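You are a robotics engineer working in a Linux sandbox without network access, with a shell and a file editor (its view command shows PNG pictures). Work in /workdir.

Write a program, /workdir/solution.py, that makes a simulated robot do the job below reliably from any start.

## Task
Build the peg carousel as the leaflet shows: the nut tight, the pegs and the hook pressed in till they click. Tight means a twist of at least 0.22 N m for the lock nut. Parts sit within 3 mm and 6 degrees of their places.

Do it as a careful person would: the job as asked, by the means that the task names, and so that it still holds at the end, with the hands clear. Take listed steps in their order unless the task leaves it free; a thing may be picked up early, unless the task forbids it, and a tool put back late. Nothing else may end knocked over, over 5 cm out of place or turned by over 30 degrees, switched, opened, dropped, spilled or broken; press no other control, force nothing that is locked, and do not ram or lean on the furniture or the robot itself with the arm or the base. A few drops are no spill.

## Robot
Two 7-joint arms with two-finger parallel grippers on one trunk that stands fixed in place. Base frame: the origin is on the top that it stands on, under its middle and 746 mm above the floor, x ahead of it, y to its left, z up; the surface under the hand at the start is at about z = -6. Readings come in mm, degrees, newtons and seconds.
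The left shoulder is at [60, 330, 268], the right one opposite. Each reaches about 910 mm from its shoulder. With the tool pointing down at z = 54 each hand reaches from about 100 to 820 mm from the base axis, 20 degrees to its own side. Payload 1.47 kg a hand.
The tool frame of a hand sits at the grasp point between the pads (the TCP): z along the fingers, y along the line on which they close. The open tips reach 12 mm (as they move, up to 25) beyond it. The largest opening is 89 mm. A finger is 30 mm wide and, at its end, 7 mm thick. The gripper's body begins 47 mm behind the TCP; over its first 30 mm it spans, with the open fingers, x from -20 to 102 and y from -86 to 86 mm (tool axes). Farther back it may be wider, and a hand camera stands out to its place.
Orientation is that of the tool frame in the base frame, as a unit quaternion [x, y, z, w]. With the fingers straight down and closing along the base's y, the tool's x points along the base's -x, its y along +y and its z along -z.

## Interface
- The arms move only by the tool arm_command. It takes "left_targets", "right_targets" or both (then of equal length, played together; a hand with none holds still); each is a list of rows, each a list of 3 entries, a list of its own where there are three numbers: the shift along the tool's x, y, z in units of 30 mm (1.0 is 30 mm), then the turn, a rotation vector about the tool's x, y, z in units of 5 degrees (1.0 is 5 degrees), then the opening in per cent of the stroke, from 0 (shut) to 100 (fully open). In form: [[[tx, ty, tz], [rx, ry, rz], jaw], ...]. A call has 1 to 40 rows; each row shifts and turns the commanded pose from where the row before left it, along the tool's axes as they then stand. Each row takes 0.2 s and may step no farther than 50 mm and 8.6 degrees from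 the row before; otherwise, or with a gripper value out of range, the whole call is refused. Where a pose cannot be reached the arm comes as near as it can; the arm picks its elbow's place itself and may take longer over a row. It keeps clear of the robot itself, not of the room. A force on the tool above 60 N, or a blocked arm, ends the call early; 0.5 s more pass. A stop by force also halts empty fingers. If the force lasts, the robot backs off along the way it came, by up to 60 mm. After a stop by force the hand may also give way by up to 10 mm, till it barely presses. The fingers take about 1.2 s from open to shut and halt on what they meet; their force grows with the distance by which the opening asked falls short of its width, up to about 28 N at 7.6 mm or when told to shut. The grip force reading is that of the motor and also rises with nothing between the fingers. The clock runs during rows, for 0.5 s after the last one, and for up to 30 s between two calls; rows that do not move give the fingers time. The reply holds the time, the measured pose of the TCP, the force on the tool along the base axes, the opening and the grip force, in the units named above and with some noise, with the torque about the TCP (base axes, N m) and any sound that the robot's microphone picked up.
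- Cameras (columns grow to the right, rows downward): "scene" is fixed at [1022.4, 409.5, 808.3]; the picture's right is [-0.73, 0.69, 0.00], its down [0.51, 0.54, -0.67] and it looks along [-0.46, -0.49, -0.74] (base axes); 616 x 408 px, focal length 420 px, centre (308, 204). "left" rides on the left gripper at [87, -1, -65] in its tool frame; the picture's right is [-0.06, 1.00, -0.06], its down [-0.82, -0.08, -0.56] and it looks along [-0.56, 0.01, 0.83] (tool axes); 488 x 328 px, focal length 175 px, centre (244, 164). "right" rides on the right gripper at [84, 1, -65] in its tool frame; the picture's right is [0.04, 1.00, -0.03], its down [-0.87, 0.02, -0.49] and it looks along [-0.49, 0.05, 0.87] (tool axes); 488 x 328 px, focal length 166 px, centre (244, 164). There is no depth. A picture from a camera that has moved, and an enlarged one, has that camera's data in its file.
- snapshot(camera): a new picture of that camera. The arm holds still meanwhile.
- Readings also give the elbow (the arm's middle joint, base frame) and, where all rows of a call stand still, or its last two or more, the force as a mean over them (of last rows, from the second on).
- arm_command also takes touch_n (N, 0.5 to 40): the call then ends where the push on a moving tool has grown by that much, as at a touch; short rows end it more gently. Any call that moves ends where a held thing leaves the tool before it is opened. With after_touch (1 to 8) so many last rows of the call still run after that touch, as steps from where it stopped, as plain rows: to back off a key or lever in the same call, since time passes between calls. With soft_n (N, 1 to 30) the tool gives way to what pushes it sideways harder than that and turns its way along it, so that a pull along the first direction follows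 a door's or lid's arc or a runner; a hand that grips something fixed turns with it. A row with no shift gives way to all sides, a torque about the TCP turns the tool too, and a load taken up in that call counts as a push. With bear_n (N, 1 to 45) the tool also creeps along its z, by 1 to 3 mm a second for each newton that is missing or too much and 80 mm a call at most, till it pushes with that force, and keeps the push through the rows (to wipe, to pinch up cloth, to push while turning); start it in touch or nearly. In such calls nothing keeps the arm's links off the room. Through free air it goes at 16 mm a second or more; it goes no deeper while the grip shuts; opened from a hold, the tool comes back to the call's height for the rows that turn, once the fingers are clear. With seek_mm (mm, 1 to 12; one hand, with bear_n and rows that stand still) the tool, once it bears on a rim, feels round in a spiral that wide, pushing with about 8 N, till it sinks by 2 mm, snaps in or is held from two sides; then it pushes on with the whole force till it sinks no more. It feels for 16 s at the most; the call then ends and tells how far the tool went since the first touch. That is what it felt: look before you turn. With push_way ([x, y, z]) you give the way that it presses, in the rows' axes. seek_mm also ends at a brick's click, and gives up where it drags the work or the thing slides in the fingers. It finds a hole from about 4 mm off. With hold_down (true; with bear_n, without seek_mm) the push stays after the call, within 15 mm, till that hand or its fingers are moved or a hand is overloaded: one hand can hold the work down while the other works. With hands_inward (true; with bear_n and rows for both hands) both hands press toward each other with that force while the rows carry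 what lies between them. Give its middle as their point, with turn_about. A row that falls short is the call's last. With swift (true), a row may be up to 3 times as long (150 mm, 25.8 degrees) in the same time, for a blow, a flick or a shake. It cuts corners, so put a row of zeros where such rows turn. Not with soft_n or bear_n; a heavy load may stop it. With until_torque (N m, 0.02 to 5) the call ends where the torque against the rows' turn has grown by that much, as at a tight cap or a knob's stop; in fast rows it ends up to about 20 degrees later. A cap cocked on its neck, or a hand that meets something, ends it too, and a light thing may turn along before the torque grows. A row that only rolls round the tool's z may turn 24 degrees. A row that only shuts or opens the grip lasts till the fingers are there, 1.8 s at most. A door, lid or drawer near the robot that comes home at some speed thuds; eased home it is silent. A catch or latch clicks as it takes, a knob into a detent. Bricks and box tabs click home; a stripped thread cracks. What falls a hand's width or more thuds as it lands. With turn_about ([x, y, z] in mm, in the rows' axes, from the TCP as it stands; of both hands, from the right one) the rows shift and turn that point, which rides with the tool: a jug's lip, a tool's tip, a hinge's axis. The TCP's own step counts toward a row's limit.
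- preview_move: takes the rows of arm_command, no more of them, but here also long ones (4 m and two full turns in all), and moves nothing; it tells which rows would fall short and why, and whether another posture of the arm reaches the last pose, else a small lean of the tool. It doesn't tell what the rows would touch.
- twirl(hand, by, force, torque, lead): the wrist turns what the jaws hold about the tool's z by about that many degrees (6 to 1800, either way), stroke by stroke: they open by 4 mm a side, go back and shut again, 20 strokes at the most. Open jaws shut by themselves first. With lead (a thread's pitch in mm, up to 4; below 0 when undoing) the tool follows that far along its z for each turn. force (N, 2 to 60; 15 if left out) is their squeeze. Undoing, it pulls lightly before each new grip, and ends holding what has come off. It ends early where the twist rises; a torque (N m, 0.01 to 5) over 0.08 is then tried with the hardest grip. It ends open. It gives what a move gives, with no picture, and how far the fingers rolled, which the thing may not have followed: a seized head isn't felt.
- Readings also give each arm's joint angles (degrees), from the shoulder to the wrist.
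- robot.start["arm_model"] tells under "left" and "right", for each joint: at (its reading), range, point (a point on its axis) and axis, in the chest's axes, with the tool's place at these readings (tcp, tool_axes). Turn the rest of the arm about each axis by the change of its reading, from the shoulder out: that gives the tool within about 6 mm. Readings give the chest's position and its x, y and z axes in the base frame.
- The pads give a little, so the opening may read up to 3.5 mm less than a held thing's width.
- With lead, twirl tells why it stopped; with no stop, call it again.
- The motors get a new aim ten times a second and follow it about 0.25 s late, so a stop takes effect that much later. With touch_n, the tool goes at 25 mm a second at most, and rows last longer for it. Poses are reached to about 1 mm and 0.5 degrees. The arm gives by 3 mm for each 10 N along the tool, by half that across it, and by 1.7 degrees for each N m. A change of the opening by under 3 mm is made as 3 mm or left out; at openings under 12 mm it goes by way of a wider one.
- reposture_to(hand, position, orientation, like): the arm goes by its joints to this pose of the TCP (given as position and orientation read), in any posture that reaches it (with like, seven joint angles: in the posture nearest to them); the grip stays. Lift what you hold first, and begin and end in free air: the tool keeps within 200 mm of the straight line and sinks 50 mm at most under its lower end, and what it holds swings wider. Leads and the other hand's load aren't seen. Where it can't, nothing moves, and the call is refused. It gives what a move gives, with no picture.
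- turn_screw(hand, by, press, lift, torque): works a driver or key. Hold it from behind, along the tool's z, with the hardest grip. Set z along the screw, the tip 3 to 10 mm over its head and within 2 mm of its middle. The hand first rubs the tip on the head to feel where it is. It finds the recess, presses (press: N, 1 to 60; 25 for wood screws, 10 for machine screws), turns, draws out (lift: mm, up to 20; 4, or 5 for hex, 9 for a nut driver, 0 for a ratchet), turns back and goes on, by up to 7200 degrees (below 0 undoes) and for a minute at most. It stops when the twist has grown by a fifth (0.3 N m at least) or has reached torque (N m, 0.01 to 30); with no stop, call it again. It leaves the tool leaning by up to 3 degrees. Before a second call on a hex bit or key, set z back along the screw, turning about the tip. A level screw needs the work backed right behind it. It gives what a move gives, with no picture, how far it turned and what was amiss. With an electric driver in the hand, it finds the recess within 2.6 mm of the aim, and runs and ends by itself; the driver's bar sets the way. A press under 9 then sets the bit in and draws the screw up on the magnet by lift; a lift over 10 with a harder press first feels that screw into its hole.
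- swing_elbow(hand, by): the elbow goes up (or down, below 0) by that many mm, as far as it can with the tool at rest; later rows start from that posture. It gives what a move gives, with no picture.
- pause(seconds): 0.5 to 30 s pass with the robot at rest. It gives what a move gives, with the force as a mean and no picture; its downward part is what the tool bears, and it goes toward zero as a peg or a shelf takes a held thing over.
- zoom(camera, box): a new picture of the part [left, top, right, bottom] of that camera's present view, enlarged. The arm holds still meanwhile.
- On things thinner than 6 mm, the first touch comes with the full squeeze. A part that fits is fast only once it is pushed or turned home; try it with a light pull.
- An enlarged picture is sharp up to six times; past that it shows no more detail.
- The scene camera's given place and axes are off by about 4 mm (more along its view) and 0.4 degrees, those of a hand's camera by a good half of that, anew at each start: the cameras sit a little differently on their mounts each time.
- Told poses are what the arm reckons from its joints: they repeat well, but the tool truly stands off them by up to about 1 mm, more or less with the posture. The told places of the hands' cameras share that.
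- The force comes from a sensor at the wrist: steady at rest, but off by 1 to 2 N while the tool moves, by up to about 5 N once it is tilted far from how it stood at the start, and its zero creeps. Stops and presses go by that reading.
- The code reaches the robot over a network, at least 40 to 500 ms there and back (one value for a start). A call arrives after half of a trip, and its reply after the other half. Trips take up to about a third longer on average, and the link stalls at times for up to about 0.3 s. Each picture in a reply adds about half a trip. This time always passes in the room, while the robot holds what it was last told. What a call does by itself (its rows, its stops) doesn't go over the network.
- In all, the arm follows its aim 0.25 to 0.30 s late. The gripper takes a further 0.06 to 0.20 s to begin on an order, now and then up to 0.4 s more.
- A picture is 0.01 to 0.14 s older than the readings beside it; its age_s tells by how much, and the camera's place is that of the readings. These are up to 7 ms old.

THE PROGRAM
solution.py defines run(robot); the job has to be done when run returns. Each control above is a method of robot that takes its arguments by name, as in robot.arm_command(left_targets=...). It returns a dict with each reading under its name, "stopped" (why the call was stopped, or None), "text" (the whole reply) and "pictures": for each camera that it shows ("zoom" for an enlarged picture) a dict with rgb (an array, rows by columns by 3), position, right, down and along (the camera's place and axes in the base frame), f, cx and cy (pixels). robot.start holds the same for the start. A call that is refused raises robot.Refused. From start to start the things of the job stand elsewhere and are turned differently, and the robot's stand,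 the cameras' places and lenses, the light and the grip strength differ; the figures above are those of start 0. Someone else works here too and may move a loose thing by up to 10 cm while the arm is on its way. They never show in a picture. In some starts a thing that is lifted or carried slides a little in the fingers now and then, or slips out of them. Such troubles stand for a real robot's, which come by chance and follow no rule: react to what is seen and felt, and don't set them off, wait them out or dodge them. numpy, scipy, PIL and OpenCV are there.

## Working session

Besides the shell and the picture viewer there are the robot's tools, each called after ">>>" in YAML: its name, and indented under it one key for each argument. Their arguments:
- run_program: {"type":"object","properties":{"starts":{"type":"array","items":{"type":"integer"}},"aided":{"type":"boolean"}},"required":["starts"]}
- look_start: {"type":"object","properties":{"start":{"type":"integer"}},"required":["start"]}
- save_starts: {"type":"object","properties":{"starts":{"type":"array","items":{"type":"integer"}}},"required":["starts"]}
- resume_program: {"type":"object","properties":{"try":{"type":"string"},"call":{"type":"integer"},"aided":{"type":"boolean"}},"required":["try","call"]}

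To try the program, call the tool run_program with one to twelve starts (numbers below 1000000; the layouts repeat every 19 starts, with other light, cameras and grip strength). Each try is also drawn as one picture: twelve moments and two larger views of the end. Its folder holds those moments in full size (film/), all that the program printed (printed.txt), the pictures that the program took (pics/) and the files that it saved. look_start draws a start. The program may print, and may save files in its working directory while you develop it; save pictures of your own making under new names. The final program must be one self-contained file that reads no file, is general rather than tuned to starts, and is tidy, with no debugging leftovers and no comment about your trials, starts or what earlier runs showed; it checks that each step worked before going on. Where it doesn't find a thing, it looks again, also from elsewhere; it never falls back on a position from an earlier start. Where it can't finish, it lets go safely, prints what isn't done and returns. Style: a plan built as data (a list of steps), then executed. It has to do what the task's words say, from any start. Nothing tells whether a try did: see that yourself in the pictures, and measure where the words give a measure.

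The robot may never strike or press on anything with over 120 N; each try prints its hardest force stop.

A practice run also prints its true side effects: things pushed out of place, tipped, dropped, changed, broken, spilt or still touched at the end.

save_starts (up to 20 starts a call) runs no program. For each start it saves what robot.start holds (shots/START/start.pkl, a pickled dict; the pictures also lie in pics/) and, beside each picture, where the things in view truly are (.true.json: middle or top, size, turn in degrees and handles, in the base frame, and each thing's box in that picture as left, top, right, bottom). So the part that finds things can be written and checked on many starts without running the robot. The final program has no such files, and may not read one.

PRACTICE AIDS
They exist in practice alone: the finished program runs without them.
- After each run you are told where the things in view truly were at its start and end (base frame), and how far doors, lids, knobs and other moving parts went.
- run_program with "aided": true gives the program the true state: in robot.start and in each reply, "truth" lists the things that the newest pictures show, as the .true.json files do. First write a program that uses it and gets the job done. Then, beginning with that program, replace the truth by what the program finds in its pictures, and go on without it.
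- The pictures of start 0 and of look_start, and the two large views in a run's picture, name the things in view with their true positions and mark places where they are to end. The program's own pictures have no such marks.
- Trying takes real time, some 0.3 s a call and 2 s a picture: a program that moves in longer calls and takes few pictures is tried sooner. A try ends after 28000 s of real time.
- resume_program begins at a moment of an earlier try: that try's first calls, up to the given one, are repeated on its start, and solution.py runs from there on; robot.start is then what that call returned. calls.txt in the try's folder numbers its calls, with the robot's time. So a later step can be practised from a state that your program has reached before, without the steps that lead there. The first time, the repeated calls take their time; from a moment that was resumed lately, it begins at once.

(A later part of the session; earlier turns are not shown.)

```bash
cd /workdir; cat src/h_plan.py src/d_parts.py
```

```text
# ---------------------------------------------------------------- planning grips and ways

# way: the poses from free air to the tool's pose; exit: those that lead back to free air.
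Reach = namedtuple("Reach", "cost hand load opening way exit")

MOST_TILT = 66
HANDOVER_COST = 4
STANDOFF, HOVER = 55, 30


def cheapest(costs, groups, each=1):
    """Indices by rising cost, with at most so many from each group."""
    order = np.lexsort((costs, groups))
    order = order[np.arange(len(order)) - np.searchsorted(groups[order], groups[order]) < each]
    return order[np.argsort(costs[order])]


def trace(way):
    """Closely spaced poses along a way, without its first."""
    return np.concatenate([line(a, b, 6)[1:] for a, b in zip(way, way[1:])])


def room(obstacles, tools, width, load=None):
    """For each tool pose, how near the gripper and its load come to the obstacles."""
    points, palm = hand_points(width)
    points = points if load is None else np.r_[points, load.skin]
    return np.minimum(obstacles.clearance(tools, points), obstacles.clearance(tools, palm, 25) - 5)


class Planner:
    """Chooses grips, postures and ways that are clear of all that the scene holds."""

    def __init__(self, scene, hands):
        self.scene, self.hands = scene, hands

    def other(self, hand):
        return self.hands[hand is self.hands[0]]

    def obstacles(self, hand, *but):
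        return union(self.scene.things(*but), self.other(hand).shape)

    def route(self, hand, goal):
        """Two poses, above the hand and above the goal, between which the arm can swing by its joints."""
        obstacles, here = self.obstacles(hand), hand.pose
        for level, pull in product(self.scene.board[2, 3] + np.array([-99, 90, 150, 220, 300]), (0, 0.15, 0.3)):
            ends = [pose((hand.shoulder - T[:3, 3]) * (pull, pull, 0) * (level > T[2, 3]))
                    @ shift(z=max(level - T[2, 3], 0)) @ T for T in (here, goal)]
            Q, reached = hand.chain.solve(ends)
            if np.allclose(ends[0], here):
                Q[0], reached[0] = hand.joints, True
            if not reached.all():
                continue
            swing = np.linspace(*Q, int(np.abs((Q[1] - Q[0]) * (20, 20, 10, 15, 8, 8, 4)).max()) + 3)
            path = np.r_[line(here, ends[0], 20), hand.chain.forward(swing)[0][1:-1], line(ends[1], goal, 20)]
            gaps = room(obstacles, path, hand.width, hand.load)
            gone = np.r_[0, np.cumsum(norm(np.diff(path[:, :3] * (60, 60, 60, 1), axis=0), axis=(1, 2)))]
            wanted = np.minimum(gaps[0] + 0.05 * gone, gaps[-1] + 0.05 * (gone[-1] - gone)).clip(max=16) - 2
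            if (gaps > wanted).all() and hand.arm_room(obstacles, swing).min() > 0:
                return ends, Q[1]
        raise Trouble(f"the {hand.side} arm has no free way")

    def vantage(self, hand, points, distance, earlier):
        """The tool pose whose camera best shows what the earlier photos show little of, or from one side only."""
        things, middle = self.scene.things(), points.mean(0)
        screens = things[things.distances(points).min(1) > -1]
        angles = lattice(range(0, 360, 30), (12, 30, 45, 58), (0, 90, 180, 270), (14, 35))
        tools = np.array([hand.facing(middle, distance, *some) for some in angles])
        obstacles = self.obstacles(hand)
        costs = hand.effort(tools, obstacles) + angles[:, 1] / 20
        usable = np.flatnonzero((costs < 9) & (obstacles.clearance(tools, hand_outposts(hand.width), 50) > 45))
        usable = usable[cheapest(costs[usable], usable // 8, 2)]
        if len(usable) == 0:
            raise Trouble(f"the {hand.side} hand has no place to look from")
        worth = np.array([hand.view(tools[k]).behind(screens).sees(points) for k in usable], float)
        sights = (tools[usable] @ hand.mount)[:, :3, 3] - middle
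        for photo in earlier:
            sight = photo.T[:3, 3] - middle
            apart = arccos(sights @ sight / distance / norm(sight))
            worth *= np.where(photo.behind(screens).sees(points), 0.05 + 0.45 * (apart[:, None] / 60).clip(max=1), 1)
        return tools[usable[np.argmax(np.log(worth.sum(1) + 1e-9) - 0.08 * costs[usable])]]

    def seating(self, hand, load, seat):
        """The pose of the part at its seat in which this hand best brings it there, if there is one."""
        if load.pinch is not load.kind.pinches[0] or arccos(-load.T[2, 2]) > load.kind.lean + 10:
            return None
        places = np.array([seat @ turn(z=spin) for spin in load.kind.spins])
        tools, obstacles = places @ inv(load.T), self.scene.things()
        costs = np.maximum(*(hand.effort(shift(z=z) @ tools, obstacles) for z in (0, load.kind.entry + 30)))
        gaps = np.minimum(*(room(obstacles, tools, load.pinch.width + extra) for extra in (0, RELEASE)))
        costs += np.where(gaps > 0.3, 2 * nearness(gaps, 4), np.inf)
        return places[costs.argmin()] if np.isfinite(costs.min()) else None

    def meeting(self, giver, load, seat):
        """Where the giver holds its load out, and the other hand's reach for a grip that can seat it."""
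        taker, kind, table = self.other(giver), load.kind, grips(load.kind)
        body = union(PALM, fingers(load.pinch.width), fingers(load.pinch.width + OPENINGS[0]))
        frames = [load.T @ turn(z=spin) for spin in (range(0, 180, 30) if kind.is_round else [0])]
        frame, grip = lattice(range(len(frames)), np.flatnonzero(table.seats)).astype(int).T
        tools = np.array(frames)[frame] @ table.tools[grip]
        opening = kind.pinches[0].width + OPENINGS[0]
        gaps = body.clearance(tools, hand_outposts(opening))
        costs = table.costs[grip] + arccos(-table.tools[grip, 2, 2]) / 20 + 3 * nearness(gaps, 8) + 99 * (gaps < 2)
        tried = 0
        for k in cheapest(costs, 10000 * frame + table.groups[grip])[:30]:
            taken = Part(kind, inv(table.tools[grip[k]]), kind.pinches[0])
            path = line(tools[k] @ shift(z=-STANDOFF), tools[k], 12)
            if room(body, path, opening).min() < 2 or room(body, tools[k], taken.pinch.width)[0] < 2:
                continue
            tried += 1
            if tried < 9 and self.seating(taker, taken, seat) is not None:
                place = self.meeting_place(giver, load, path)
                if place is not None:
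                    return place, Reach(costs[k], taker, taken, opening, place @ path[[0, -1]], [])
        return None

    def meeting_place(self, giver, load, path):
        """A pose of the giver, low and beside the carousel, at which the taker can follow a path in its frame."""
        taker, board, things = self.other(giver), self.scene.board, self.scene.things()
        across = Rotation.align_vectors([(0, giver.sign, 0)], [path[0, :3, 2] - (0, 0, 1)])[0].as_matrix()
        turns = np.array([turn(z=yaw) @ turn(x=tilt) @ turn(y=roll) @ pose(axes=across)
                          for yaw, tilt, roll in product((-50, -25, 0, 25, 50), (-25, 0, 25), range(0, 360, 20))])
        turns = turns[(turns[:, 2, 2] < 0.2) & ((turns @ path[0])[:, 2, 2] < 0.2)]
        spots = lattice((-160, 160), (-90, 0), (20, 70, 130))
        places = np.concatenate([pose(spot) @ turns for spot in apply(board, spots)])
        costs = giver.effort(places, things) + (places[:, 2, 3] - board[2, 3]) / 80
        for hand, T in ((taker, path[0]), (taker, path[-1]), (giver, shift(z=-STANDOFF))):
            best = np.argsort(costs)[:len(costs) // 2]
            places, costs = places[best], costs[best] + hand.effort(places[best] @ T, things) / 2
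        for place in places[np.argsort(costs)[:np.isfinite(costs).sum()]]:
            if (room(things, [place, place @ shift(z=-STANDOFF)], 50, load).min() > 15
                    and room(things, place @ path[[0, -1]], 50).min() > 15):
                return place
        return None

    def reaches(self, hand, part, allowed=True):
        """The ways in which a hand can take a part up with the grips allowed, best first."""
        kind, table, obstacles = part.kind, grips(part.kind), self.scene.things(part)
        spins = [0]
        if kind.is_round:
            lying = heading(part.T[2]) + np.array([0, -12, 12, -25, 25, -40, 40])
            spins = lying if abs(part.T[2, 2]) < 0.9 else range(0, 180, 15)
        frames = np.array([part.T @ turn(z=spin) for spin in spins])
        steep = -frames[:, 2, :3] @ table.tools[:, :3, 2].T
        frame, grip = np.nonzero((arccos(steep) < MOST_TILT) & allowed)
        tools, groups = frames[frame] @ table.tools[grip], 10000 * frame + table.groups[grip]
        near = obstacles[obstacles.distances(part.middle)[:, 0] < 160]
        gaps = np.zeros(len(tools))
        for index, pinch in enumerate(kind.pinches):
            for points in (hand_outposts(pinch.width)[:8:3], hand_outposts(pinch.width + OPENINGS[-1])):
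                some = (table.pinches[grip] == index) & (gaps >= 0)
                gaps[some] = near.clearance(tools[some], points, 6) - 1
        free = np.flatnonzero(gaps > 0)
        costs = table.costs[grip] + arccos(steep[frame, grip]) / 30 + 2 * nearness(gaps, 3)
        free = free[cheapest(costs[free], groups[free], 3)]
        costs[free] += hand.effort(tools[free], obstacles)
        exits = self.exits(part, obstacles)
        for k in sorted(free[np.isfinite(costs[free])], key=costs.__getitem__)[:60]:
            load = Part(kind, inv(table.tools[grip[k]]), kind.pinches[table.pinches[grip[k]]])
            found = self.ways(hand, tools[k], load.pinch.width, part, obstacles, exits)
            if found:
                yield Reach(costs[k], hand, load, *found)

    def exits(self, part, obstacles):
        """The series of shifts by which a part itself can come away: straight up, or aside and then up."""
        gaps = obstacles.distances(part.skin).min(1)
        touching, around = obstacles[(gaps > -3) & (gaps < 1.5)], obstacles[(gaps >= 1.5) & (gaps < 120)]
        sideways = [(self.scene.board @ turn(z=yaw))[:3, 0] for yaw in range(0, 360, 45) if not part.racked]
        series = [[(0, 0, 70)]] + [[far * way + (0, 0, z) for z in (5, 70)] for far in (20, 45, 75) for way in sideways]
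        free = []
        for shifts in series:
            path = trace([pose()] + [pose(step) for step in shifts])
            if around.clearance(path, part.skin).min() > 0.5 and (
                    part.racked or touching.clearance(path, part.skin).min() > -2):
                free.append(shifts)
        return free

    def ways(self, hand, tool, width, part, obstacles, exits):
        """The opening, the way in and the way out for a grip, if it has them."""
        def first_free(series, things, opening):
            for shifts in series:
                way = np.array([tool] + [pose(step) @ tool for step in shifts])
                path = trace(way)
                if (things.clearance(path, hand_outposts(opening)).min() > 0.7 and room(things, path, opening).min() > 0.7
                        and np.isfinite(hand.effort(way, obstacles)).all()):
                    return way
            return None

        for opening in (min(width + extra, int(STROKE)) for extra in OPENINGS):
            if room(obstacles, tool, opening)[0] > 0.9 and room(obstacles, tool, width)[0] > 0.9:
                way_in = first_free([[-70 * tool[:3, 2]], [(0, 0, 70)], *exits], union(obstacles, part.bulk), opening)
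                way_out = None if way_in is None else first_free(exits, obstacles, width)
                if way_out is not None:
                    return opening, way_in[::-1], way_out[1:]
        return None

    def pick(self, part, seat):
        """The best reach for a part: to seat it with the same hand, else with the other, else to lay it elsewhere."""
        hands = sorted(self.hands, key=lambda hand: -hand.sign * apply(inv(self.scene.board), part.middle)[0])
        table, fallback = grips(part.kind), None
        for hand in hands:
            best = next(self.reaches(hand, part), None)
            fallback = fallback or best
            if best and seat is None:
                break
            if best:
                direct = next((reach for reach in islice(self.reaches(hand, part, table.seats), 25)
                               if self.seating(hand, reach.load, seat) is not None), None)
                if direct and direct.cost < best.cost + HANDOVER_COST:
                    return direct
                passed = next((reach for reach in islice(self.reaches(hand, part, table.passes), 5)
                               if self.meeting(hand, reach.load, seat)), None)
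                if passed or direct:
                    return passed or direct
        return fallback

    def easiest(self, parts):
        """Of parts of one kind, the one to take next: upright arms first, but lying pegs while there is most room."""
        order = sorted(parts, key=lambda part: round(part.T[2, 2]) * (-1 if part.kind is ARM else 1))
        return next((part for part in order if self.pick(part, None)), None)

    def in_the_way(self, wanted):
        """A loose part that can be taken up and, alone or with others, keeps the fingers from a wanted one."""
        for count, part in product((1, 2, 3), wanted):
            gaps = {other: other.bulk.distance(part.skin, 70).min() for other in self.scene.loose if other is not part}
            near = sorted((other for other in gaps if gaps[other] < 70), key=lambda other: gaps[other] + 30 * other.racked)
            for group in combinations(near[:4], count):
                cleared = copy(self.scene)
                cleared.loose = [other for other in self.scene.loose if other not in group]
                if Planner(cleared, self.hands).pick(part, None):
                    for other in group:
                        if self.pick(other, None):
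                            return other
        return None

    def resting(self, hand, load):
        """A tool pose that lays the load on a free spot of the mat."""
        kind, board, things = load.kind, self.scene.board, self.scene.things()
        lays = []
        for stance, spin in product(kind.stances, kind.spins if kind.is_round else [0]):
            T = stance @ turn(z=spin) @ pose(-kind.middle)
            pointing = (T @ inv(load.T))[:3, 2]
            T = turn(y=max(arccos(-pointing[2]) - 55, 0)) @ turn(z=-heading(pointing)) @ T
            tool = shift(z=MAT_TOP - apply(T, kind.skin)[:, 2].min()) @ T @ inv(load.T)
            drop = max(1 - GROUND.clearance(tool, hand_outposts(load.pinch.width))[0], 0)
            cost = drop + apply(tool, load.middle)[2] + arccos(-tool[2, 2]) / 15
            lays.append((cost, shift(z=drop) @ tool))
        spots = lattice(range(-270, 291, 20), range(-100, 101, 20), [0])
        free = things[len(GROUND.poses):].distance(apply(board, spots + (0, 0, MAT_TOP + 15)), 80)
        free = np.minimum(free, JIG.distance(spots, 80))
        spots, free = spots[np.argsort(-free)[:40]], -np.sort(-free)[:40]
        for _, lay in sorted(lays, key=lambda item: item[0])[:3]:
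            tools = np.array([board @ pose(spot) @ turn(z=yaw) @ lay for spot in spots for yaw in range(0, 360, 30)])
            gaps = things[len(GROUND.poses):].clearance(tools, np.r_[load.skin[::4], hand_outposts(50)], 30)
            costs = hand.effort(tools, things) - np.repeat(free, 12) / 20 - gaps / 5
            for k in np.argsort(costs)[:10]:
                path = line(shift(z=4) @ tools[k], shift(z=70) @ tools[k], 10)
                if np.isfinite(costs[k]) and room(things, path, load.pinch.width + RELEASE, load).min() > 2:
                    return tools[k]
        raise Trouble(f"there is no free spot for the {kind.name}")

    def bearing(self, hand, part, obstacles):
        """The cost and the tool pose with which the shut fingertips rest on a part from above."""
        height, width = (22.5, 6) if part.kind is HOOK else (12, 0)
        top = pose(apply(part.T, (0, 0, height)) + (0, 0, tip(width))) @ turn(z=heading(part.T[:, 0]))
        tools = np.array([top @ turn(z=spin) @ DOWN for spin in part.kind.spins])
        outward, across = (top[:2, 3] - origin[:2] for origin in (hand.shoulder, self.scene.hub[:, 3]))
        costs = np.maximum(*(hand.effort(shift(z=z) @ tools, obstacles) for z in (0, HOVER)))
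        costs += np.abs(tools[:, :2, 1] @ outward) / norm(outward) - tools[:, :2, 0] @ across / 200
        costs[room(obstacles, tools, width) < 2] = np.inf
        return costs.min(), tools[costs.argmin()]

    def pressing(self, part, counterpart):
        """The hands and their tool poses: one on the counterpart, if any, to hold it down, then one on the part."""
        options = []
        for hand in self.hands:
            cost, tool = self.bearing(hand, part, self.scene.things(part))
            cost, stands = cost + norm(tool[:3, 3] - hand.shoulder) / 100, [(hand, part, tool)]
            if counterpart:
                taken = union(*(PALM.at(pose(offset) @ tool) for offset in lattice((-15, 15), (-15, 15), (-HOVER, HOVER))))
                extra, tool = self.bearing(self.other(hand), counterpart, union(self.scene.things(counterpart), taken))
                cost += extra + norm(tool[:3, 3] - self.other(hand).shoulder) / 100
                stands.insert(0, (self.other(hand), counterpart, tool))
            options.append((cost, stands))
        cost, stands = min(options, key=lambda option: option[0])
        if not np.isfinite(cost):
            raise Trouble(f"no hand can press the {part.kind.name}")
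        return stands

    def screwing(self):
        """The hand that turns the nut and its pose at the middle of a stroke; the other's pose astride an arm's end."""
        scene, options = self.scene, []
        sweep = union(disc(114, (95, 175)), disc(64, (55, 350))).at(scene.hub)
        for hand in self.hands:
            outward = heading(scene.hub[:3, 3] - hand.shoulder)
            middle = pose(scene.built[NUT, 0].T[:3, 3] + (0, 0, 5 + tip(36))) @ turn(z=outward + 180) @ DOWN
            turning = hand.effort(middle, scene.solids)[0] + norm(middle[:3, 3] - hand.shoulder) / 200
            for arm in scene.arms.values():
                tools = np.array([arm.T @ shift(EYES[1], 0, 4) @ DOWN @ turn(y=tilt) @ shift(z=-12) @ turn(z=flip)
                                  for tilt, flip in product((40, 50, 60, 68), (0, 180))])
                gaps = np.minimum(room(sweep, tools, 40), 4 * room(scene.things(arm), tools, 40))
                costs = np.maximum(*(self.other(hand).effort(tools @ shift(z=-z), union(sweep, scene.solids))
                                     for z in (0, STANDOFF))) + np.where(gaps > 4, 4 * nearness(gaps, 16), np.inf)
                options.append((turning + costs.min(), hand, middle, tools[costs.argmin()]))
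        cost, *choice = min(options, key=lambda option: option[0])
        if not np.isfinite(cost):
            raise Trouble("no hand can steady the carousel")
        return choice


# ---------------------------------------------------------------- the parts

EYES = (47.2, 93.0)
OPENINGS, RELEASE = (16, 8), 8   # how much wider than a part the fingers open
THREAD_START, NUT_HOME, LEAD = 16.0, 8.0, 1.25

# A pair of faces to pinch: the frame's y is the closing line. A round one has the part's z as its axis.
Pinch = namedtuple("Pinch", "frame width is_round cost")
Grips = namedtuple("Grips", "tools pinches costs groups seats passes")


@dataclass(eq=False)
class Kind:
    """What is known of a kind of part, in its own frame (z up when it is built in)."""

    name: str
    colour: str
    count: int
    shape: Shape
    bulk: Shape      # a simpler shape that holds it
    anchor: tuple    # a point well inside it
    stances: list    # the ways it may lie, apart from its heading
    homes: list      # its places in a rack
    pinches: list    # the first is the one to seat it by
    spins: range     # the turns about its z that give the same assembly
    entry: float     # how far above its seat it first meets the carousel
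    bed: Shape       # what it sits on there
    lean: float      # how far the tool may lean while it seats it

    def __post_init__(self):
        self.skin = self.shape.skin(5)
        self.middle = (self.skin.min(0) + self.skin.max(0)) / 2
        self.is_round = len(self.spins) > 6
        self.top = self.shape[self.shape.bounds[1][:, 2] > 1]


@dataclass(eq=False)
class Part:
    kind: Kind
    T: np.ndarray
    pinch: Pinch = None
    racked: bool = False
    clicked: bool = False

    @property
    def bulk(self):
        return self.kind.bulk.at(self.T)

    @property
    def skin(self):
        return apply(self.T, self.kind.skin)

    @property
    def middle(self):
        return apply(self.T, self.kind.middle)


ARM = Kind(
    "arm", "blue", 6,
    shape=union(box((-6, 37), 6, (0, 8)), box((57, 83), 6, (0, 8)), box(5, 5, (-15, 0)),
                *(ring(7.5, 12.4, (0, 8), 12).at(shift(x)) for x in EYES)),
    bulk=union(box((-6, 93), 6, (0, 8)), box(5, 5, (-15, 0)), *(disc(12.6, (0, 8)).at(shift(x)) for x in EYES)),
    anchor=(66, 0, 4),
    stances=[turn(y=pitch) @ turn(x=roll) for roll in (0, 90, 180, 270) for pitch in (-14, 0, 14)],
    homes=[shift(-296.3, y, -41.7) for y in (-105, -63, -21, 21, 63, 105)],
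    pinches=[Pinch(shift(16, 0, 4) @ DOWN, 12, False, 0),
             Pinch(shift(EYES[1], 0, 4) @ DOWN, 25, True, 0.5),
             Pinch(shift(EYES[0], 0, 4) @ DOWN, 25, True, 3),
             Pinch(shift(88, 0, 4) @ turn(x=90), 8, False, 0)],
    spins=range(1), entry=15, lean=30,
    bed=union(JIG, *(box((18, 130), 7, (0, 8)).at(turn(z=yaw)) for yaw in (-60, 60))).at(shift(-SOCKET_RADIUS)))
NUT = Kind(
    "lock nut", "white", 1,
    shape=union(disc(26.5, (0, 3.5)), disc(17.7, (0, 13))), bulk=union(disc(26.5, (0, 3.5)), disc(18, (0, 13))),
    anchor=(0, 0, 5), stances=[turn(), turn(x=180), turn(x=138)], homes=[],
    pinches=[Pinch(shift(z=8.5) @ DOWN, 36, True, 0), Pinch(shift(z=2) @ DOWN, 53, True, 3)],
    spins=range(0, 360, 15), entry=16.5, bed=disc(60, (-20, 0)), lean=30)
YELLOW, RED = (Kind(
    colour + " peg", colour, 6,
    shape=union(disc(10, (0, 10)), disc(10, (12, 10), 0.8), disc(7.4, (-8, 0)), box(6, 4, (-42, -8)),
                box(6, 4, (-54, -42), (0.5, 1))),
    bulk=union(disc(10, (0, 12)), disc(7.4, (-8, 0)), disc(6.3, (-54, -8))),
    anchor=(0, 0, -12), stances=[turn(y=lean) @ turn(z=roll) for lean in (76, 94) for roll in (10, 80)],
    homes=[shift(x, y) for y in (-34, 104, 12, 58) for x in (200, 248, 296)],
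    pinches=[Pinch(shift(z=5) @ DOWN, 20, True, 0), Pinch(shift(z=-30) @ DOWN, 8, True, 0),
             Pinch(shift(z=-21) @ turn(x=90), 66, False, 2)],
    spins=range(0, 360, 15), entry=54, bed=disc(14, (-20, 0)), lean=45) for colour in ("yellow", "red"))
HOOK_SHAPE = union(disc(9, (0, 22.5)), wire(3, [(0, 22), (0, 29)] + [(20.5 * np.cos(a), 57 + 20.5 * np.sin(a))
                                                                    for a in np.radians(np.linspace(212, -12, 11))]))
HOOK = Kind(
    "hook", "blue", 1, shape=HOOK_SHAPE, bulk=HOOK_SHAPE, anchor=(0, 0, 12),
    stances=[turn()] + [turn(x=lean) @ turn(z=face) for lean in (84, 98) for face in (0, 180)], homes=[],
    pinches=[Pinch(shift(z=50) @ DOWN, 6, False, 0), Pinch(shift(z=11) @ turn(z=90) @ DOWN, 18, True, 0),
             Pinch(shift(z=57) @ turn(z=90) @ DOWN, 46, False, 2)],
    spins=range(0, 360, 180), entry=11.5, bed=disc(60, (-20, 0)), lean=30)
KINDS = (ARM, NUT, YELLOW, RED, HOOK)


def pad_places(kind, pinch):
    """Pitch, side and depth of the fingertips at which the pads lie on a pinch alone, and what they cover of it."""
    plane = lattice(range(-22, 23), [pinch.width / 2 - 0.5], range(-32, 33))
    faces = plane[kind.shape.distance(apply(pinch.frame, plane)) < 0]
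    whole = apply(inv(pinch.frame), kind.shape.skin(2))
    for pitch in range(0, 360, 15):
        (face_x, _, face_z), (x, y, z) = (apply(turn(y=-pitch), points).T for points in (faces, whole))
        wide = np.abs(y) > pinch.width / 2 + 0.8
        for side, depth in product(range(-20, 21, 4), (-14, -8, -4, -1.5, 0, 1.3, 2.6, 4, 6, 8, 11, 14)):
            on = (np.abs(face_x - side) < 14.5) & (face_z < depth - 0.5) & (face_z > depth - 39)
            if on.sum() < 13 or (wide & (np.abs(x - side) < 18) & (z < depth + 1.5)).any() or z.min() < depth - 62:
                continue
            if not pinch.is_round or min(faces[on, 0].max(), -faces[on, 0].min()) >= 2:
                yield pitch, side, depth, on.sum(), abs(face_x[on].mean() - side) + 0.4 * (depth - face_z[on].mean())


@lru_cache(None)
def grips(kind):
    """All tool poses that hold a part, in its frame; which of them can seat it, and which can pass it on."""
    out, first = [], kind.pinches[0]
    wanted = box(16, first.width / 2 + 15, (-70, 3)).at(first.frame)
    for index, pinch in enumerate(kind.pinches):
        places, outposts = list(pad_places(kind, pinch)), hand_outposts(pinch.width)
        plenty = min(170, max(place[3] for place in places))
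        for (pitch, side, depth, area, off), flip in product(places, (0, 1)):
            tool = pinch.frame @ turn(y=pitch) @ shift(side, 0, depth - tip(pinch.width)) @ turn(z=180 * flip)
            seats = (index == 0 and abs(wrap(pitch)) <= kind.lean and area > 0.5 * plenty
                     and kind.bed.clearance(tool, np.r_[outposts, hand_outposts(pinch.width + RELEASE)])[0] > 1.2)
            passes = wanted.clearance(tool, outposts)[0] > 3
            if area > 0.3 * plenty:
                cost = pinch.cost + 4 * nearness(area, plenty) + 0.05 * off
                out.append((tool, index, cost, 1000 * index + pitch + flip, seats, passes))
    return Grips(*(np.array(column) for column in zip(*out)))


def squared(held, pinch):
    """A part's pose in the tool's frame, set as the shut pads make it lie."""
    frame = held @ pinch.frame
    line = frame[:3, 1] * np.sign(frame[1, 1])
    if pinch.is_round:
        line = np.array([0, 1, 0]) - held[1, 2] * held[:3, 2]
    spin = Rotation.align_vectors([(0, 1, 0)], [line])[0].as_matrix()
    return pose(frame[:3, 3] * (1, 0, 1), spin @ frame[:3, :3]) @ inv(pinch.frame)
```

```bash
cd /workdir; cat src/i_cell.py src/j_run.py
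```

```text
# ---------------------------------------------------------------- the robot at work

# Areas of the board, as ranges of x and y: its two halves, and the nooks in which a part can hide.
HALVES = (((-30, 420), (-205, 240)), ((-460, 30), (-205, 240)))
NOOKS = (((140, 360), (-110, 30)), ((140, 360), (40, 210)), ((-150, 150), (-150, 150)))
NUT_STROKE = 240


class Cell:
    """Both hands, and what they can do."""

    def __init__(self, robot):
        self.link = Link(robot)
        self.hands = [Hand(self.link, side) for side in ("left", "right")]
        self.scene = self.planner = None

    def set_board(self, board):
        self.scene = Scene(board)
        self.planner = Planner(self.scene, self.hands)

    # ------------------------------------------------------------ moving

    def travel(self, hand, goal):
        hand.leave()
        if norm(untwist(inv(hand.pose) @ goal)) > 12:
            (first, last), joints = self.planner.route(hand, goal)
            hand.settle(first, 6)
            hand.jump(last, joints)
        hand.settle(goal, 3)

    def post(self, hand):
        """The pose, out of the other hand's way, from which a hand watches the carousel."""
        return hand.facing(self.scene.board[:3, 3], 490, 78 * hand.sign, 58)

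    def make_way(self, hand):
        other = self.planner.other(hand)
        self.travel(other, self.post(other))

    def stand_clear(self):
        for hand in self.hands:
            hand.leave()
        for hand in sorted(self.hands, key=lambda hand: -hand.sign * hand.pose[1, 3]):
            self.travel(hand, self.post(hand))

    # ------------------------------------------------------------ looking

    def find_hub(self):
        """Looks for the hub's white top, from where the hands are and then from farther out."""
        middle = np.array([550, 0, -6 - TABLE_TOP])
        for ahead, hand in product((0, 70, 70), self.hands):
            hand.settle(shift(ahead, 0.3 * ahead * hand.sign) @ hand.pose, 3)
            photo = hand.photograph(middle[None], margin=1000)
            quality, board = spot_hub(photo, middle, 380, 2, range(60, 120, 10))
            note(1, 'hub spotted', quality, board[:3, 3])
            if quality > 0.78:
                self.set_board(board)
                return self.stand_clear()
        raise Trouble("the hub is not in view")

    def calibrate(self):
        """Fits the hub's pose, and the errors of both cameras and both arms, to pictures from many sides."""
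        near, sightings = self.scene.hub[:3, 3], []
        for k, hand in enumerate(self.hands):
            outward, whites = heading(near - hand.shoulder), []
            views = [hand.facing(near, distance, outward + hand.sign * azimuth, polar)
                     for distance, azimuth, polar in ((230, 120, 55), (180, 110, 20), (230, 0, -15), (180, -110, 20))]
            for view in views + [self.post(hand)]:
                if np.isfinite(hand.effort(view, self.scene.solids)[0]):
                    self.travel(hand, view)
                    photo = hand.photograph(near[None], margin=55)
                    T, white, quality = measure_hub(photo, near)
                    note(2, 'sighting', quality)
                    if quality > 0.75:
                        sightings.append((k, photo.T, inv(photo.T) @ T))
                        whites.append(white)
            if len(whites) < 3:
                raise Trouble(f"the {hand.side} camera does not show the hub clearly")
            hand.white = np.median(whites, 0)

        def unpack(x):
            return pose(x[:3]) @ turn(z=x[3]), [(pose(v[:3]), twist(v[3:])) for v in x[4:].reshape(2, 9)]

        def misfit(x):
            board, errors = unpack(x)
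            left = np.array([untwist(inv(board) @ errors[k][0] @ camera @ errors[k][1] @ seen)
                             for k, camera, seen in sightings])
            left[:, 5] = wrap(left[:, 5], 60)
            return np.r_[(left / (0.4, 0.4, 0.4, 0.5, 0.5, 0.15)).ravel(),
                         x[4:] / np.tile((0.5, 0.5, 0.5, 2, 2, 6, 0.25, 0.25, 0.25), 2)]

        first = sightings[0][1] @ sightings[0][2]
        fit = least_squares(misfit, np.r_[first[:3, 3], heading(first[:, 0]), np.zeros(18)])
        note(1, 'calibrated', fit.x, fit.fun.std())
        board, errors = unpack(fit.x)
        self.set_board(board)
        for hand, error in zip(self.hands, errors):
            hand.arm_error, hand.camera_error = error

    def look(self, hand, points, distance, count, tiles=1):
        """Photos of the points from several sides."""
        self.make_way(hand)
        hand.leave()
        hand.open(STROKE)
        photos = []
        for _ in range(count):
            self.travel(hand, self.planner.vantage(hand, points, distance, photos))
            photos.append(hand.photograph(points, tiles, 25))
        return photos

    def watch(self, points):
        """A photo of the points by each hand, from where it is."""
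        return [hand.photograph(points).behind(self.planner.other(hand).shape) for hand in self.hands]

    def survey(self, *areas):
        """Looks over areas of the board, and finds anew the loose parts in them."""
        scene, albums = self.scene, []
        for area in areas:
            low, high = np.transpose(area)
            hand, size = self.hands[int(sum(area[0]) < 0)], norm(high - low)
            floor = apply(scene.board, lattice(*np.linspace(low + 25, high - 25, 15).T, [MAT_TOP + 8]))
            albums.append(self.look(hand, floor[scene.jig.distance(floor) > 2], 130 + 0.4 * size, 4, 1 + int(size > 400)))
            if hand.wood is None:
                hand.white, hand.wood = learn_palette(scene.board, [photo.behind(scene.jig) for photo in albums[-1]])
            for photo in albums[-1]:
                photo.white, photo.wood = hand.white, hand.wood
            region = box(*area, 200).at(scene.board)
            scene.loose = [part for part in scene.loose if region.distance(part.middle) > 0]
        if scene.furniture is None:
            photos = sum(albums, [])
            scene.furniture = [find_leaflet(scene.board, photos), *find_cloth(scene.board, photos)]
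        for area, photos in zip(areas, albums):
            photos = [photo.behind(scene.things(*scene.loose)) for photo in photos]
            note(1, 'survey', area, keep=(area, photos, scene))
            scene.loose += find_racked(scene.board, photos, scene.parts)
            for kind in (HOOK, ARM, YELLOW, RED, NUT):
                scene.loose += search(kind, scene.board, area, photos, scene.parts, scene.solids)
        note(1, 'found', [sum(part.kind is kind for part in scene.parts) for kind in KINDS])

    def check_grip(self, hand, photos):
        """Measures how the load lies in the fingers."""
        load, tool = hand.load, hand.pose
        play = 5 if load.pinch.is_round else 1
        T = self.scene.refit(Part(load.kind, tool @ load.T), photos, slack=(5, 0.6, 5, play, 15, play),
                             reaches=(9, 7, 5, 3, 2, 1.5, 1), pivot=tool @ pose((load.T @ load.pinch.frame)[:3, 3]))
        if T is None:
            raise Trouble(f"the {load.kind.name} does not lie in the fingers as it was taken")
        load.T = inv(tool) @ T

    # ------------------------------------------------------------ handling

    def choose(self, kind):
        """A part of this kind that can be taken up, or else one that lies in the way."""
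        scene = self.scene
        for areas in (HALVES, *zip(NOOKS)):
            if not any(part.kind is kind for part in scene.loose):
                self.survey(*areas)
        wanted = [part for part in scene.loose if part.kind is kind]
        if not wanted:
            raise Trouble(f"no {kind.name} is to be seen")
        part = self.planner.easiest(wanted) or self.planner.in_the_way(wanted)
        if part:
            return part
        scene.loose = [part for part in scene.loose if part.kind is not kind]
        raise Trouble(f"the fingers cannot get at the {kind.name}")

    def follow(self, part, photos, **options):
        """Updates a loose part's pose and tells how it has changed."""
        T = self.scene.refit(part, photos, **options)
        if T is None:
            self.survey(HALVES[int(apply(inv(self.scene.board), part.middle)[0] < 0)])
            raise Trouble(f"the {part.kind.name} is no longer where it was seen")
        change, part.T = T @ inv(part.T), T
        return change

    def take(self, part, seat):
        """Picks a loose part up, and returns the hand that holds it."""
        if not part.racked:
            self.follow(part, self.look(self.planner.pick(part, None).hand, part.skin[::4], 210, 2))
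        reach = self.planner.pick(part, seat)
        if reach is None:
            raise Trouble(f"the fingers cannot get at the {part.kind.name}")
        hand, middle = reach.hand, part.middle
        note(1, 'take', part.kind.name, apply(inv(self.scene.board), middle), hand.side, 'cost', reach.cost, 'w', reach.load.pinch.width, reach.opening, 'tilt', arccos(-reach.way[-1][2, 2]), len(reach.way), len(reach.exit), truth=part)
        self.make_way(hand)
        self.travel(hand, reach.way[0])
        hand.open(reach.opening)
        change = self.follow(part, [hand.photograph(part.skin)], slack=(4, 4, 0.05, 0.05, 0.05, 6), pivot=pose(middle),
                             shape=part.kind.top if part.racked else None)
        if norm(part.middle - middle) > 5:
            raise Trouble(f"the {part.kind.name} has been moved")
        hand.enter(change @ reach.way)
        hand.grasp(part, reach.load.pinch)
        self.scene.loose.remove(part)
        hand.exit = list(change @ reach.exit)
        hand.leave()
        return hand

    def hand_over(self, giver, seat):
        """Passes the load to the other hand, which takes it so that it can seat it."""
        load, meeting = giver.load, self.planner.meeting(giver, giver.load, seat)
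        if meeting is None:
            raise Trouble(f"the {load.kind.name} has to be taken anew")
        place, reach = meeting
        taker, planned = reach.hand, Part(load.kind, place @ load.T)
        note(1, 'handover', apply(inv(self.scene.board), place[:3, 3]), place[:3, 2], reach.way[0][:3, 2], reach.cost)
        self.travel(giver, place)
        taker.open(reach.opening)
        self.travel(taker, reach.way[0])
        self.check_grip(giver, self.watch(planned.skin))
        part = Part(load.kind, giver.pose @ load.T)
        way = part.T @ inv(planned.T) @ reach.way
        if room(giver.shape, way, reach.opening).min() < 0:
            raise Trouble(f"the {load.kind.name} has slid too far to be passed on")
        taker.enter(way)
        taker.grasp(part, reach.load.pinch)
        giver.open(load.pinch.width + OPENINGS[0])
        taker.exit, giver.exit = [], [giver.pose @ shift(z=-STANDOFF)]
        giver.leave()
        return taker

    def put_down(self, hand):
        """Lays the load on a free spot of the mat."""
        hand.leave()
        self.make_way(hand)
        load, tool = hand.load, self.planner.resting(hand, hand.load)
        self.travel(hand, shift(z=60) @ tool)
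        hand.exit = [hand.pose]
        hand.move(shift(z=-1) @ tool, touch_n=3)
        self.scene.loose.append(Part(load.kind, hand.pose @ load.T))
        hand.open(load.pinch.width + OPENINGS[0])
        hand.leave()

    def insert(self, hand, spoke):
        """Lowers the load into its seat and lets it go."""
        scene, load, kind = self.scene, hand.load, hand.load.kind
        place = self.planner.seating(hand, load, scene.seat(kind, spoke))
        if place is None:
            raise Trouble(f"the {kind.name} cannot be seated as it is held")
        spin, clicks = inv(scene.seat(kind, spoke)) @ place, self.link.clicks

        def above(height):
            return shift(z=height) @ scene.seat(kind, spoke) @ spin @ inv(load.T)

        def height():
            return (hand.pose @ load.T - scene.seat(kind, spoke))[2, 3]

        self.make_way(hand)
        self.travel(hand, above(kind.entry + 18))
        held = Part(kind, hand.pose @ load.T)
        points = np.r_[held.skin, apply(place, kind.skin), apply(scene.hub, lattice((-25, 25), (-25, 25), [0]))]
        photos = self.watch(points)
        self.check_grip(hand, photos)
        scene.inspect([photo.behind(load.bulk.at(hand.pose)) for photo in photos])
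        hand.settle(above(kind.entry + 3), 0.35, touch_n=4)
        hand.exit = [above(max(kind.entry, 15) + HOVER)]
        hand.move(above(-0.5), touch_n=4)
        note(1, 'lowered', height(), (hand.pose @ load.T - scene.seat(kind, spoke))[:2, 3], hand.reading('contact_force'))
        if height() > 2:
            seek = {"seek_mm": 4} if height() > kind.entry / 2 else {}
            hand.play(np.zeros((5, 6)), bear_n=9, push_way=(-hand.pose[2, :3]).tolist(), **seek)
            note(1, 'sought', height(), (hand.pose @ load.T - scene.seat(kind, spoke))[:2, 3])
        if height() > 4:
            raise Trouble(f"the {kind.name} does not go into its seat")
        hand.open(load.pinch.width + RELEASE)
        hand.leave()
        part, photos = Part(kind, scene.seat(kind, spoke) @ spin, clicked=self.link.clicks > clicks), self.watch(points)
        T = scene.refit(part, photos, slack=(2, 2, 4, 3, 3, 4), shape=kind.top)
        if T is None or abs(T[2, 3] - part.T[2, 3]) > 4:
            self.survey(NOOKS[-1])
            raise Trouble(f"the {kind.name} does not sit in its seat")
        scene.built[kind, spoke] = part
        scene.inspect(photos)

    # ------------------------------------------------------------ the steps of the job

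    def place(self, kind, spoke=0):
        """Fetches a part and sets it into its seat."""
        part, seat = self.choose(kind), self.scene.seat(kind, spoke)
        if part.kind is not kind:
            self.put_down(self.take(part, None))
            raise Trouble(f"a {part.kind.name} lay in the way")
        hand = self.take(part, seat)
        if self.planner.seating(hand, hand.load, seat) is None:
            hand = self.hand_over(hand, seat)
        self.insert(hand, spoke)

    def tighten(self):
        """One hand keeps the carousel from turning while the other screws the nut down and twists it tight."""
        scene, nut = self.scene, self.scene.built[NUT, 0]
        hand, middle, astride = self.planner.screwing()
        helper = self.planner.other(hand)
        note(1, 'screwing', hand.side, arccos(-astride[2, 2]), apply(inv(scene.board), astride[:3, 3]))
        self.make_way(hand)
        self.travel(hand, shift(z=HOVER) @ middle @ turn(z=-NUT_STROKE / 2))
        self.travel(helper, astride @ shift(z=-STANDOFF))
        helper.open(38)
        helper.enter([helper.pose, astride])
        helper.open(26.5)
        hand.exit, met = [hand.pose], False
        left = (nut.T[2, 3] - scene.hub[2, 3] - NUT_HOME) / LEAD * 360
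        while not met and left > -900:
            start = middle @ turn(z=-NUT_STROKE / 2)
            hand.open(46)
            hand.roll(-NUT_STROKE / 2 - untwist(inv(middle) @ hand.pose)[5], 24)
            hand.settle(start, 0.7, touch_n=5)
            hand.open(0)
            if abs(hand.width - 35) > 3:
                raise Trouble("the fingers do not hold the nut by its knob")
            met = hand.roll(NUT_STROKE, 24 if left > 2 * NUT_STROKE else 6, bear_n=3, until_torque=0.12)
            left -= NUT_STROKE
            middle[2, 3] = hand.pose[2, 3]
            note(1, 'stroke', left, middle[2, 3] - scene.hub[2, 3] - 5 - tip(36), helper.reading('contact_force'))
        tight = hand.roll(40, 1, until_torque=0.28)
        note(1, 'tight', tight, helper.reading('contact_force'))
        hand.open(46)
        helper.open(38)
        hand.exit = [shift(z=HOVER) @ hand.pose]
        self.stand_clear()
        photos = self.watch(apply(scene.hub, lattice((-120, 120), (-120, 120), [0])))
        nut.T = scene.hub @ shift(z=NUT_HOME + 1)
        scene.inspect(photos)
        T = scene.refit(nut, photos, slack=(1, 1, 6, 0.1, 0.1, 0.1))
        if T is not None:
            nut.T = T
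        if not tight or nut.T[2, 3] - scene.hub[2, 3] > NUT_HOME + 2:
            raise Trouble("the nut is not down and tight")

    def press(self, kind, spoke=0):
        """Presses a part in with the fingertips till it clicks. Outer pegs would tip the carousel: it is held down."""
        scene, part = self.scene, self.scene.built[kind, spoke]
        if part.clicked:
            return
        stands = self.planner.pressing(part, scene.built[YELLOW, (spoke + 3) % 6] if kind is RED else None)
        if len(stands) == 1:
            self.make_way(stands[0][0])
        else:
            self.stand_clear()
        planned = [rest.T for _, rest, _ in stands]
        for hand, _, tool in stands:
            self.travel(hand, shift(z=HOVER + 45 * (kind is HOOK)) @ tool)
            hand.open(22 * (kind is HOOK))
        scene.inspect(self.watch(np.concatenate([arm.skin for arm in scene.arms.values()])))
        clicks = self.link.clicks
        for (hand, rest, tool), before in zip(stands, planned):
            tool = pose(rest.T[:3, 3] - before[:3, 3]) @ tool
            hand.enter([hand.pose, shift(z=2) @ tool])
            hand.open(0)
            hand.move(shift(z=-4) @ tool, touch_n=3)
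            if rest is not part:
                hand.play(np.zeros((3, 6)), bear_n=14, hold_down=True, push_way=(hand.plumb @ tool[:3, :3]).tolist())
        for force in (16, 28, 40):
            hand.move(pose(45 * hand.plumb) @ hand.pose, touch_n=force)
            note(1, 'pressed', force, (hand.pose - tool)[:3, 3], [h.reading('contact_force') for h in self.hands])
            part.clicked = self.link.clicks > clicks
            if part.clicked:
                break
        hand.open(22 * (kind is HOOK))
        for hand, _, _ in reversed(stands):
            hand.leave()
        if not part.clicked:
            raise Trouble(f"the {kind.name} did not click")

    def recover(self):
        """After a trouble: both hands back to free air, and empty."""
        for hand in sorted(self.hands, key=lambda hand: hand.load is not None):
            hand.leave()
        for hand in self.hands:
            if hand.load:
                self.put_down(hand)


# ---------------------------------------------------------------- the plan

Step = namedtuple("Step", "name action arguments", defaults=[()])
SPOKES = (3, 4, 2, 5, 1, 0)
ATTEMPTS = 6


def each_spoke(name, action, kind):
    return [Step(f"{name} {kind.name} {count}", action, (kind, spoke)) for count, spoke in enumerate(SPOKES, 1)]


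PLAN = [
    Step("find the hub", Cell.find_hub),
    Step("measure the hub", Cell.calibrate),
    Step("find the parts", Cell.survey, HALVES),
    *each_spoke("set in", Cell.place, ARM),
    Step("set the lock nut on", Cell.place, (NUT,)),
    Step("tighten the lock nut", Cell.tighten),
    *each_spoke("set in", Cell.place, YELLOW),
    *each_spoke("press in", Cell.press, YELLOW),
    *each_spoke("set in", Cell.place, RED),
    *each_spoke("press in", Cell.press, RED),
    Step("set the hook on", Cell.place, (HOOK,)),
    Step("press the hook in", Cell.press, (HOOK,)),
    Step("take the hands away", Cell.stand_clear),
]


def attempt(cell, step):
    """Tries a step till it works; tells whether it did."""
    for _ in range(ATTEMPTS):
        try:
            cell.recover()
            step.action(cell, *step.arguments)
            return True
        except Trouble as trouble:
            print(f"{step.name}: {trouble}")
    return False


def run(robot):
    cell = Cell(robot)
    for index, step in enumerate(PLAN):
        if not attempt(cell, step):
            print("Not done:", ", ".join(step.name for step in PLAN[index:]))
            return
```

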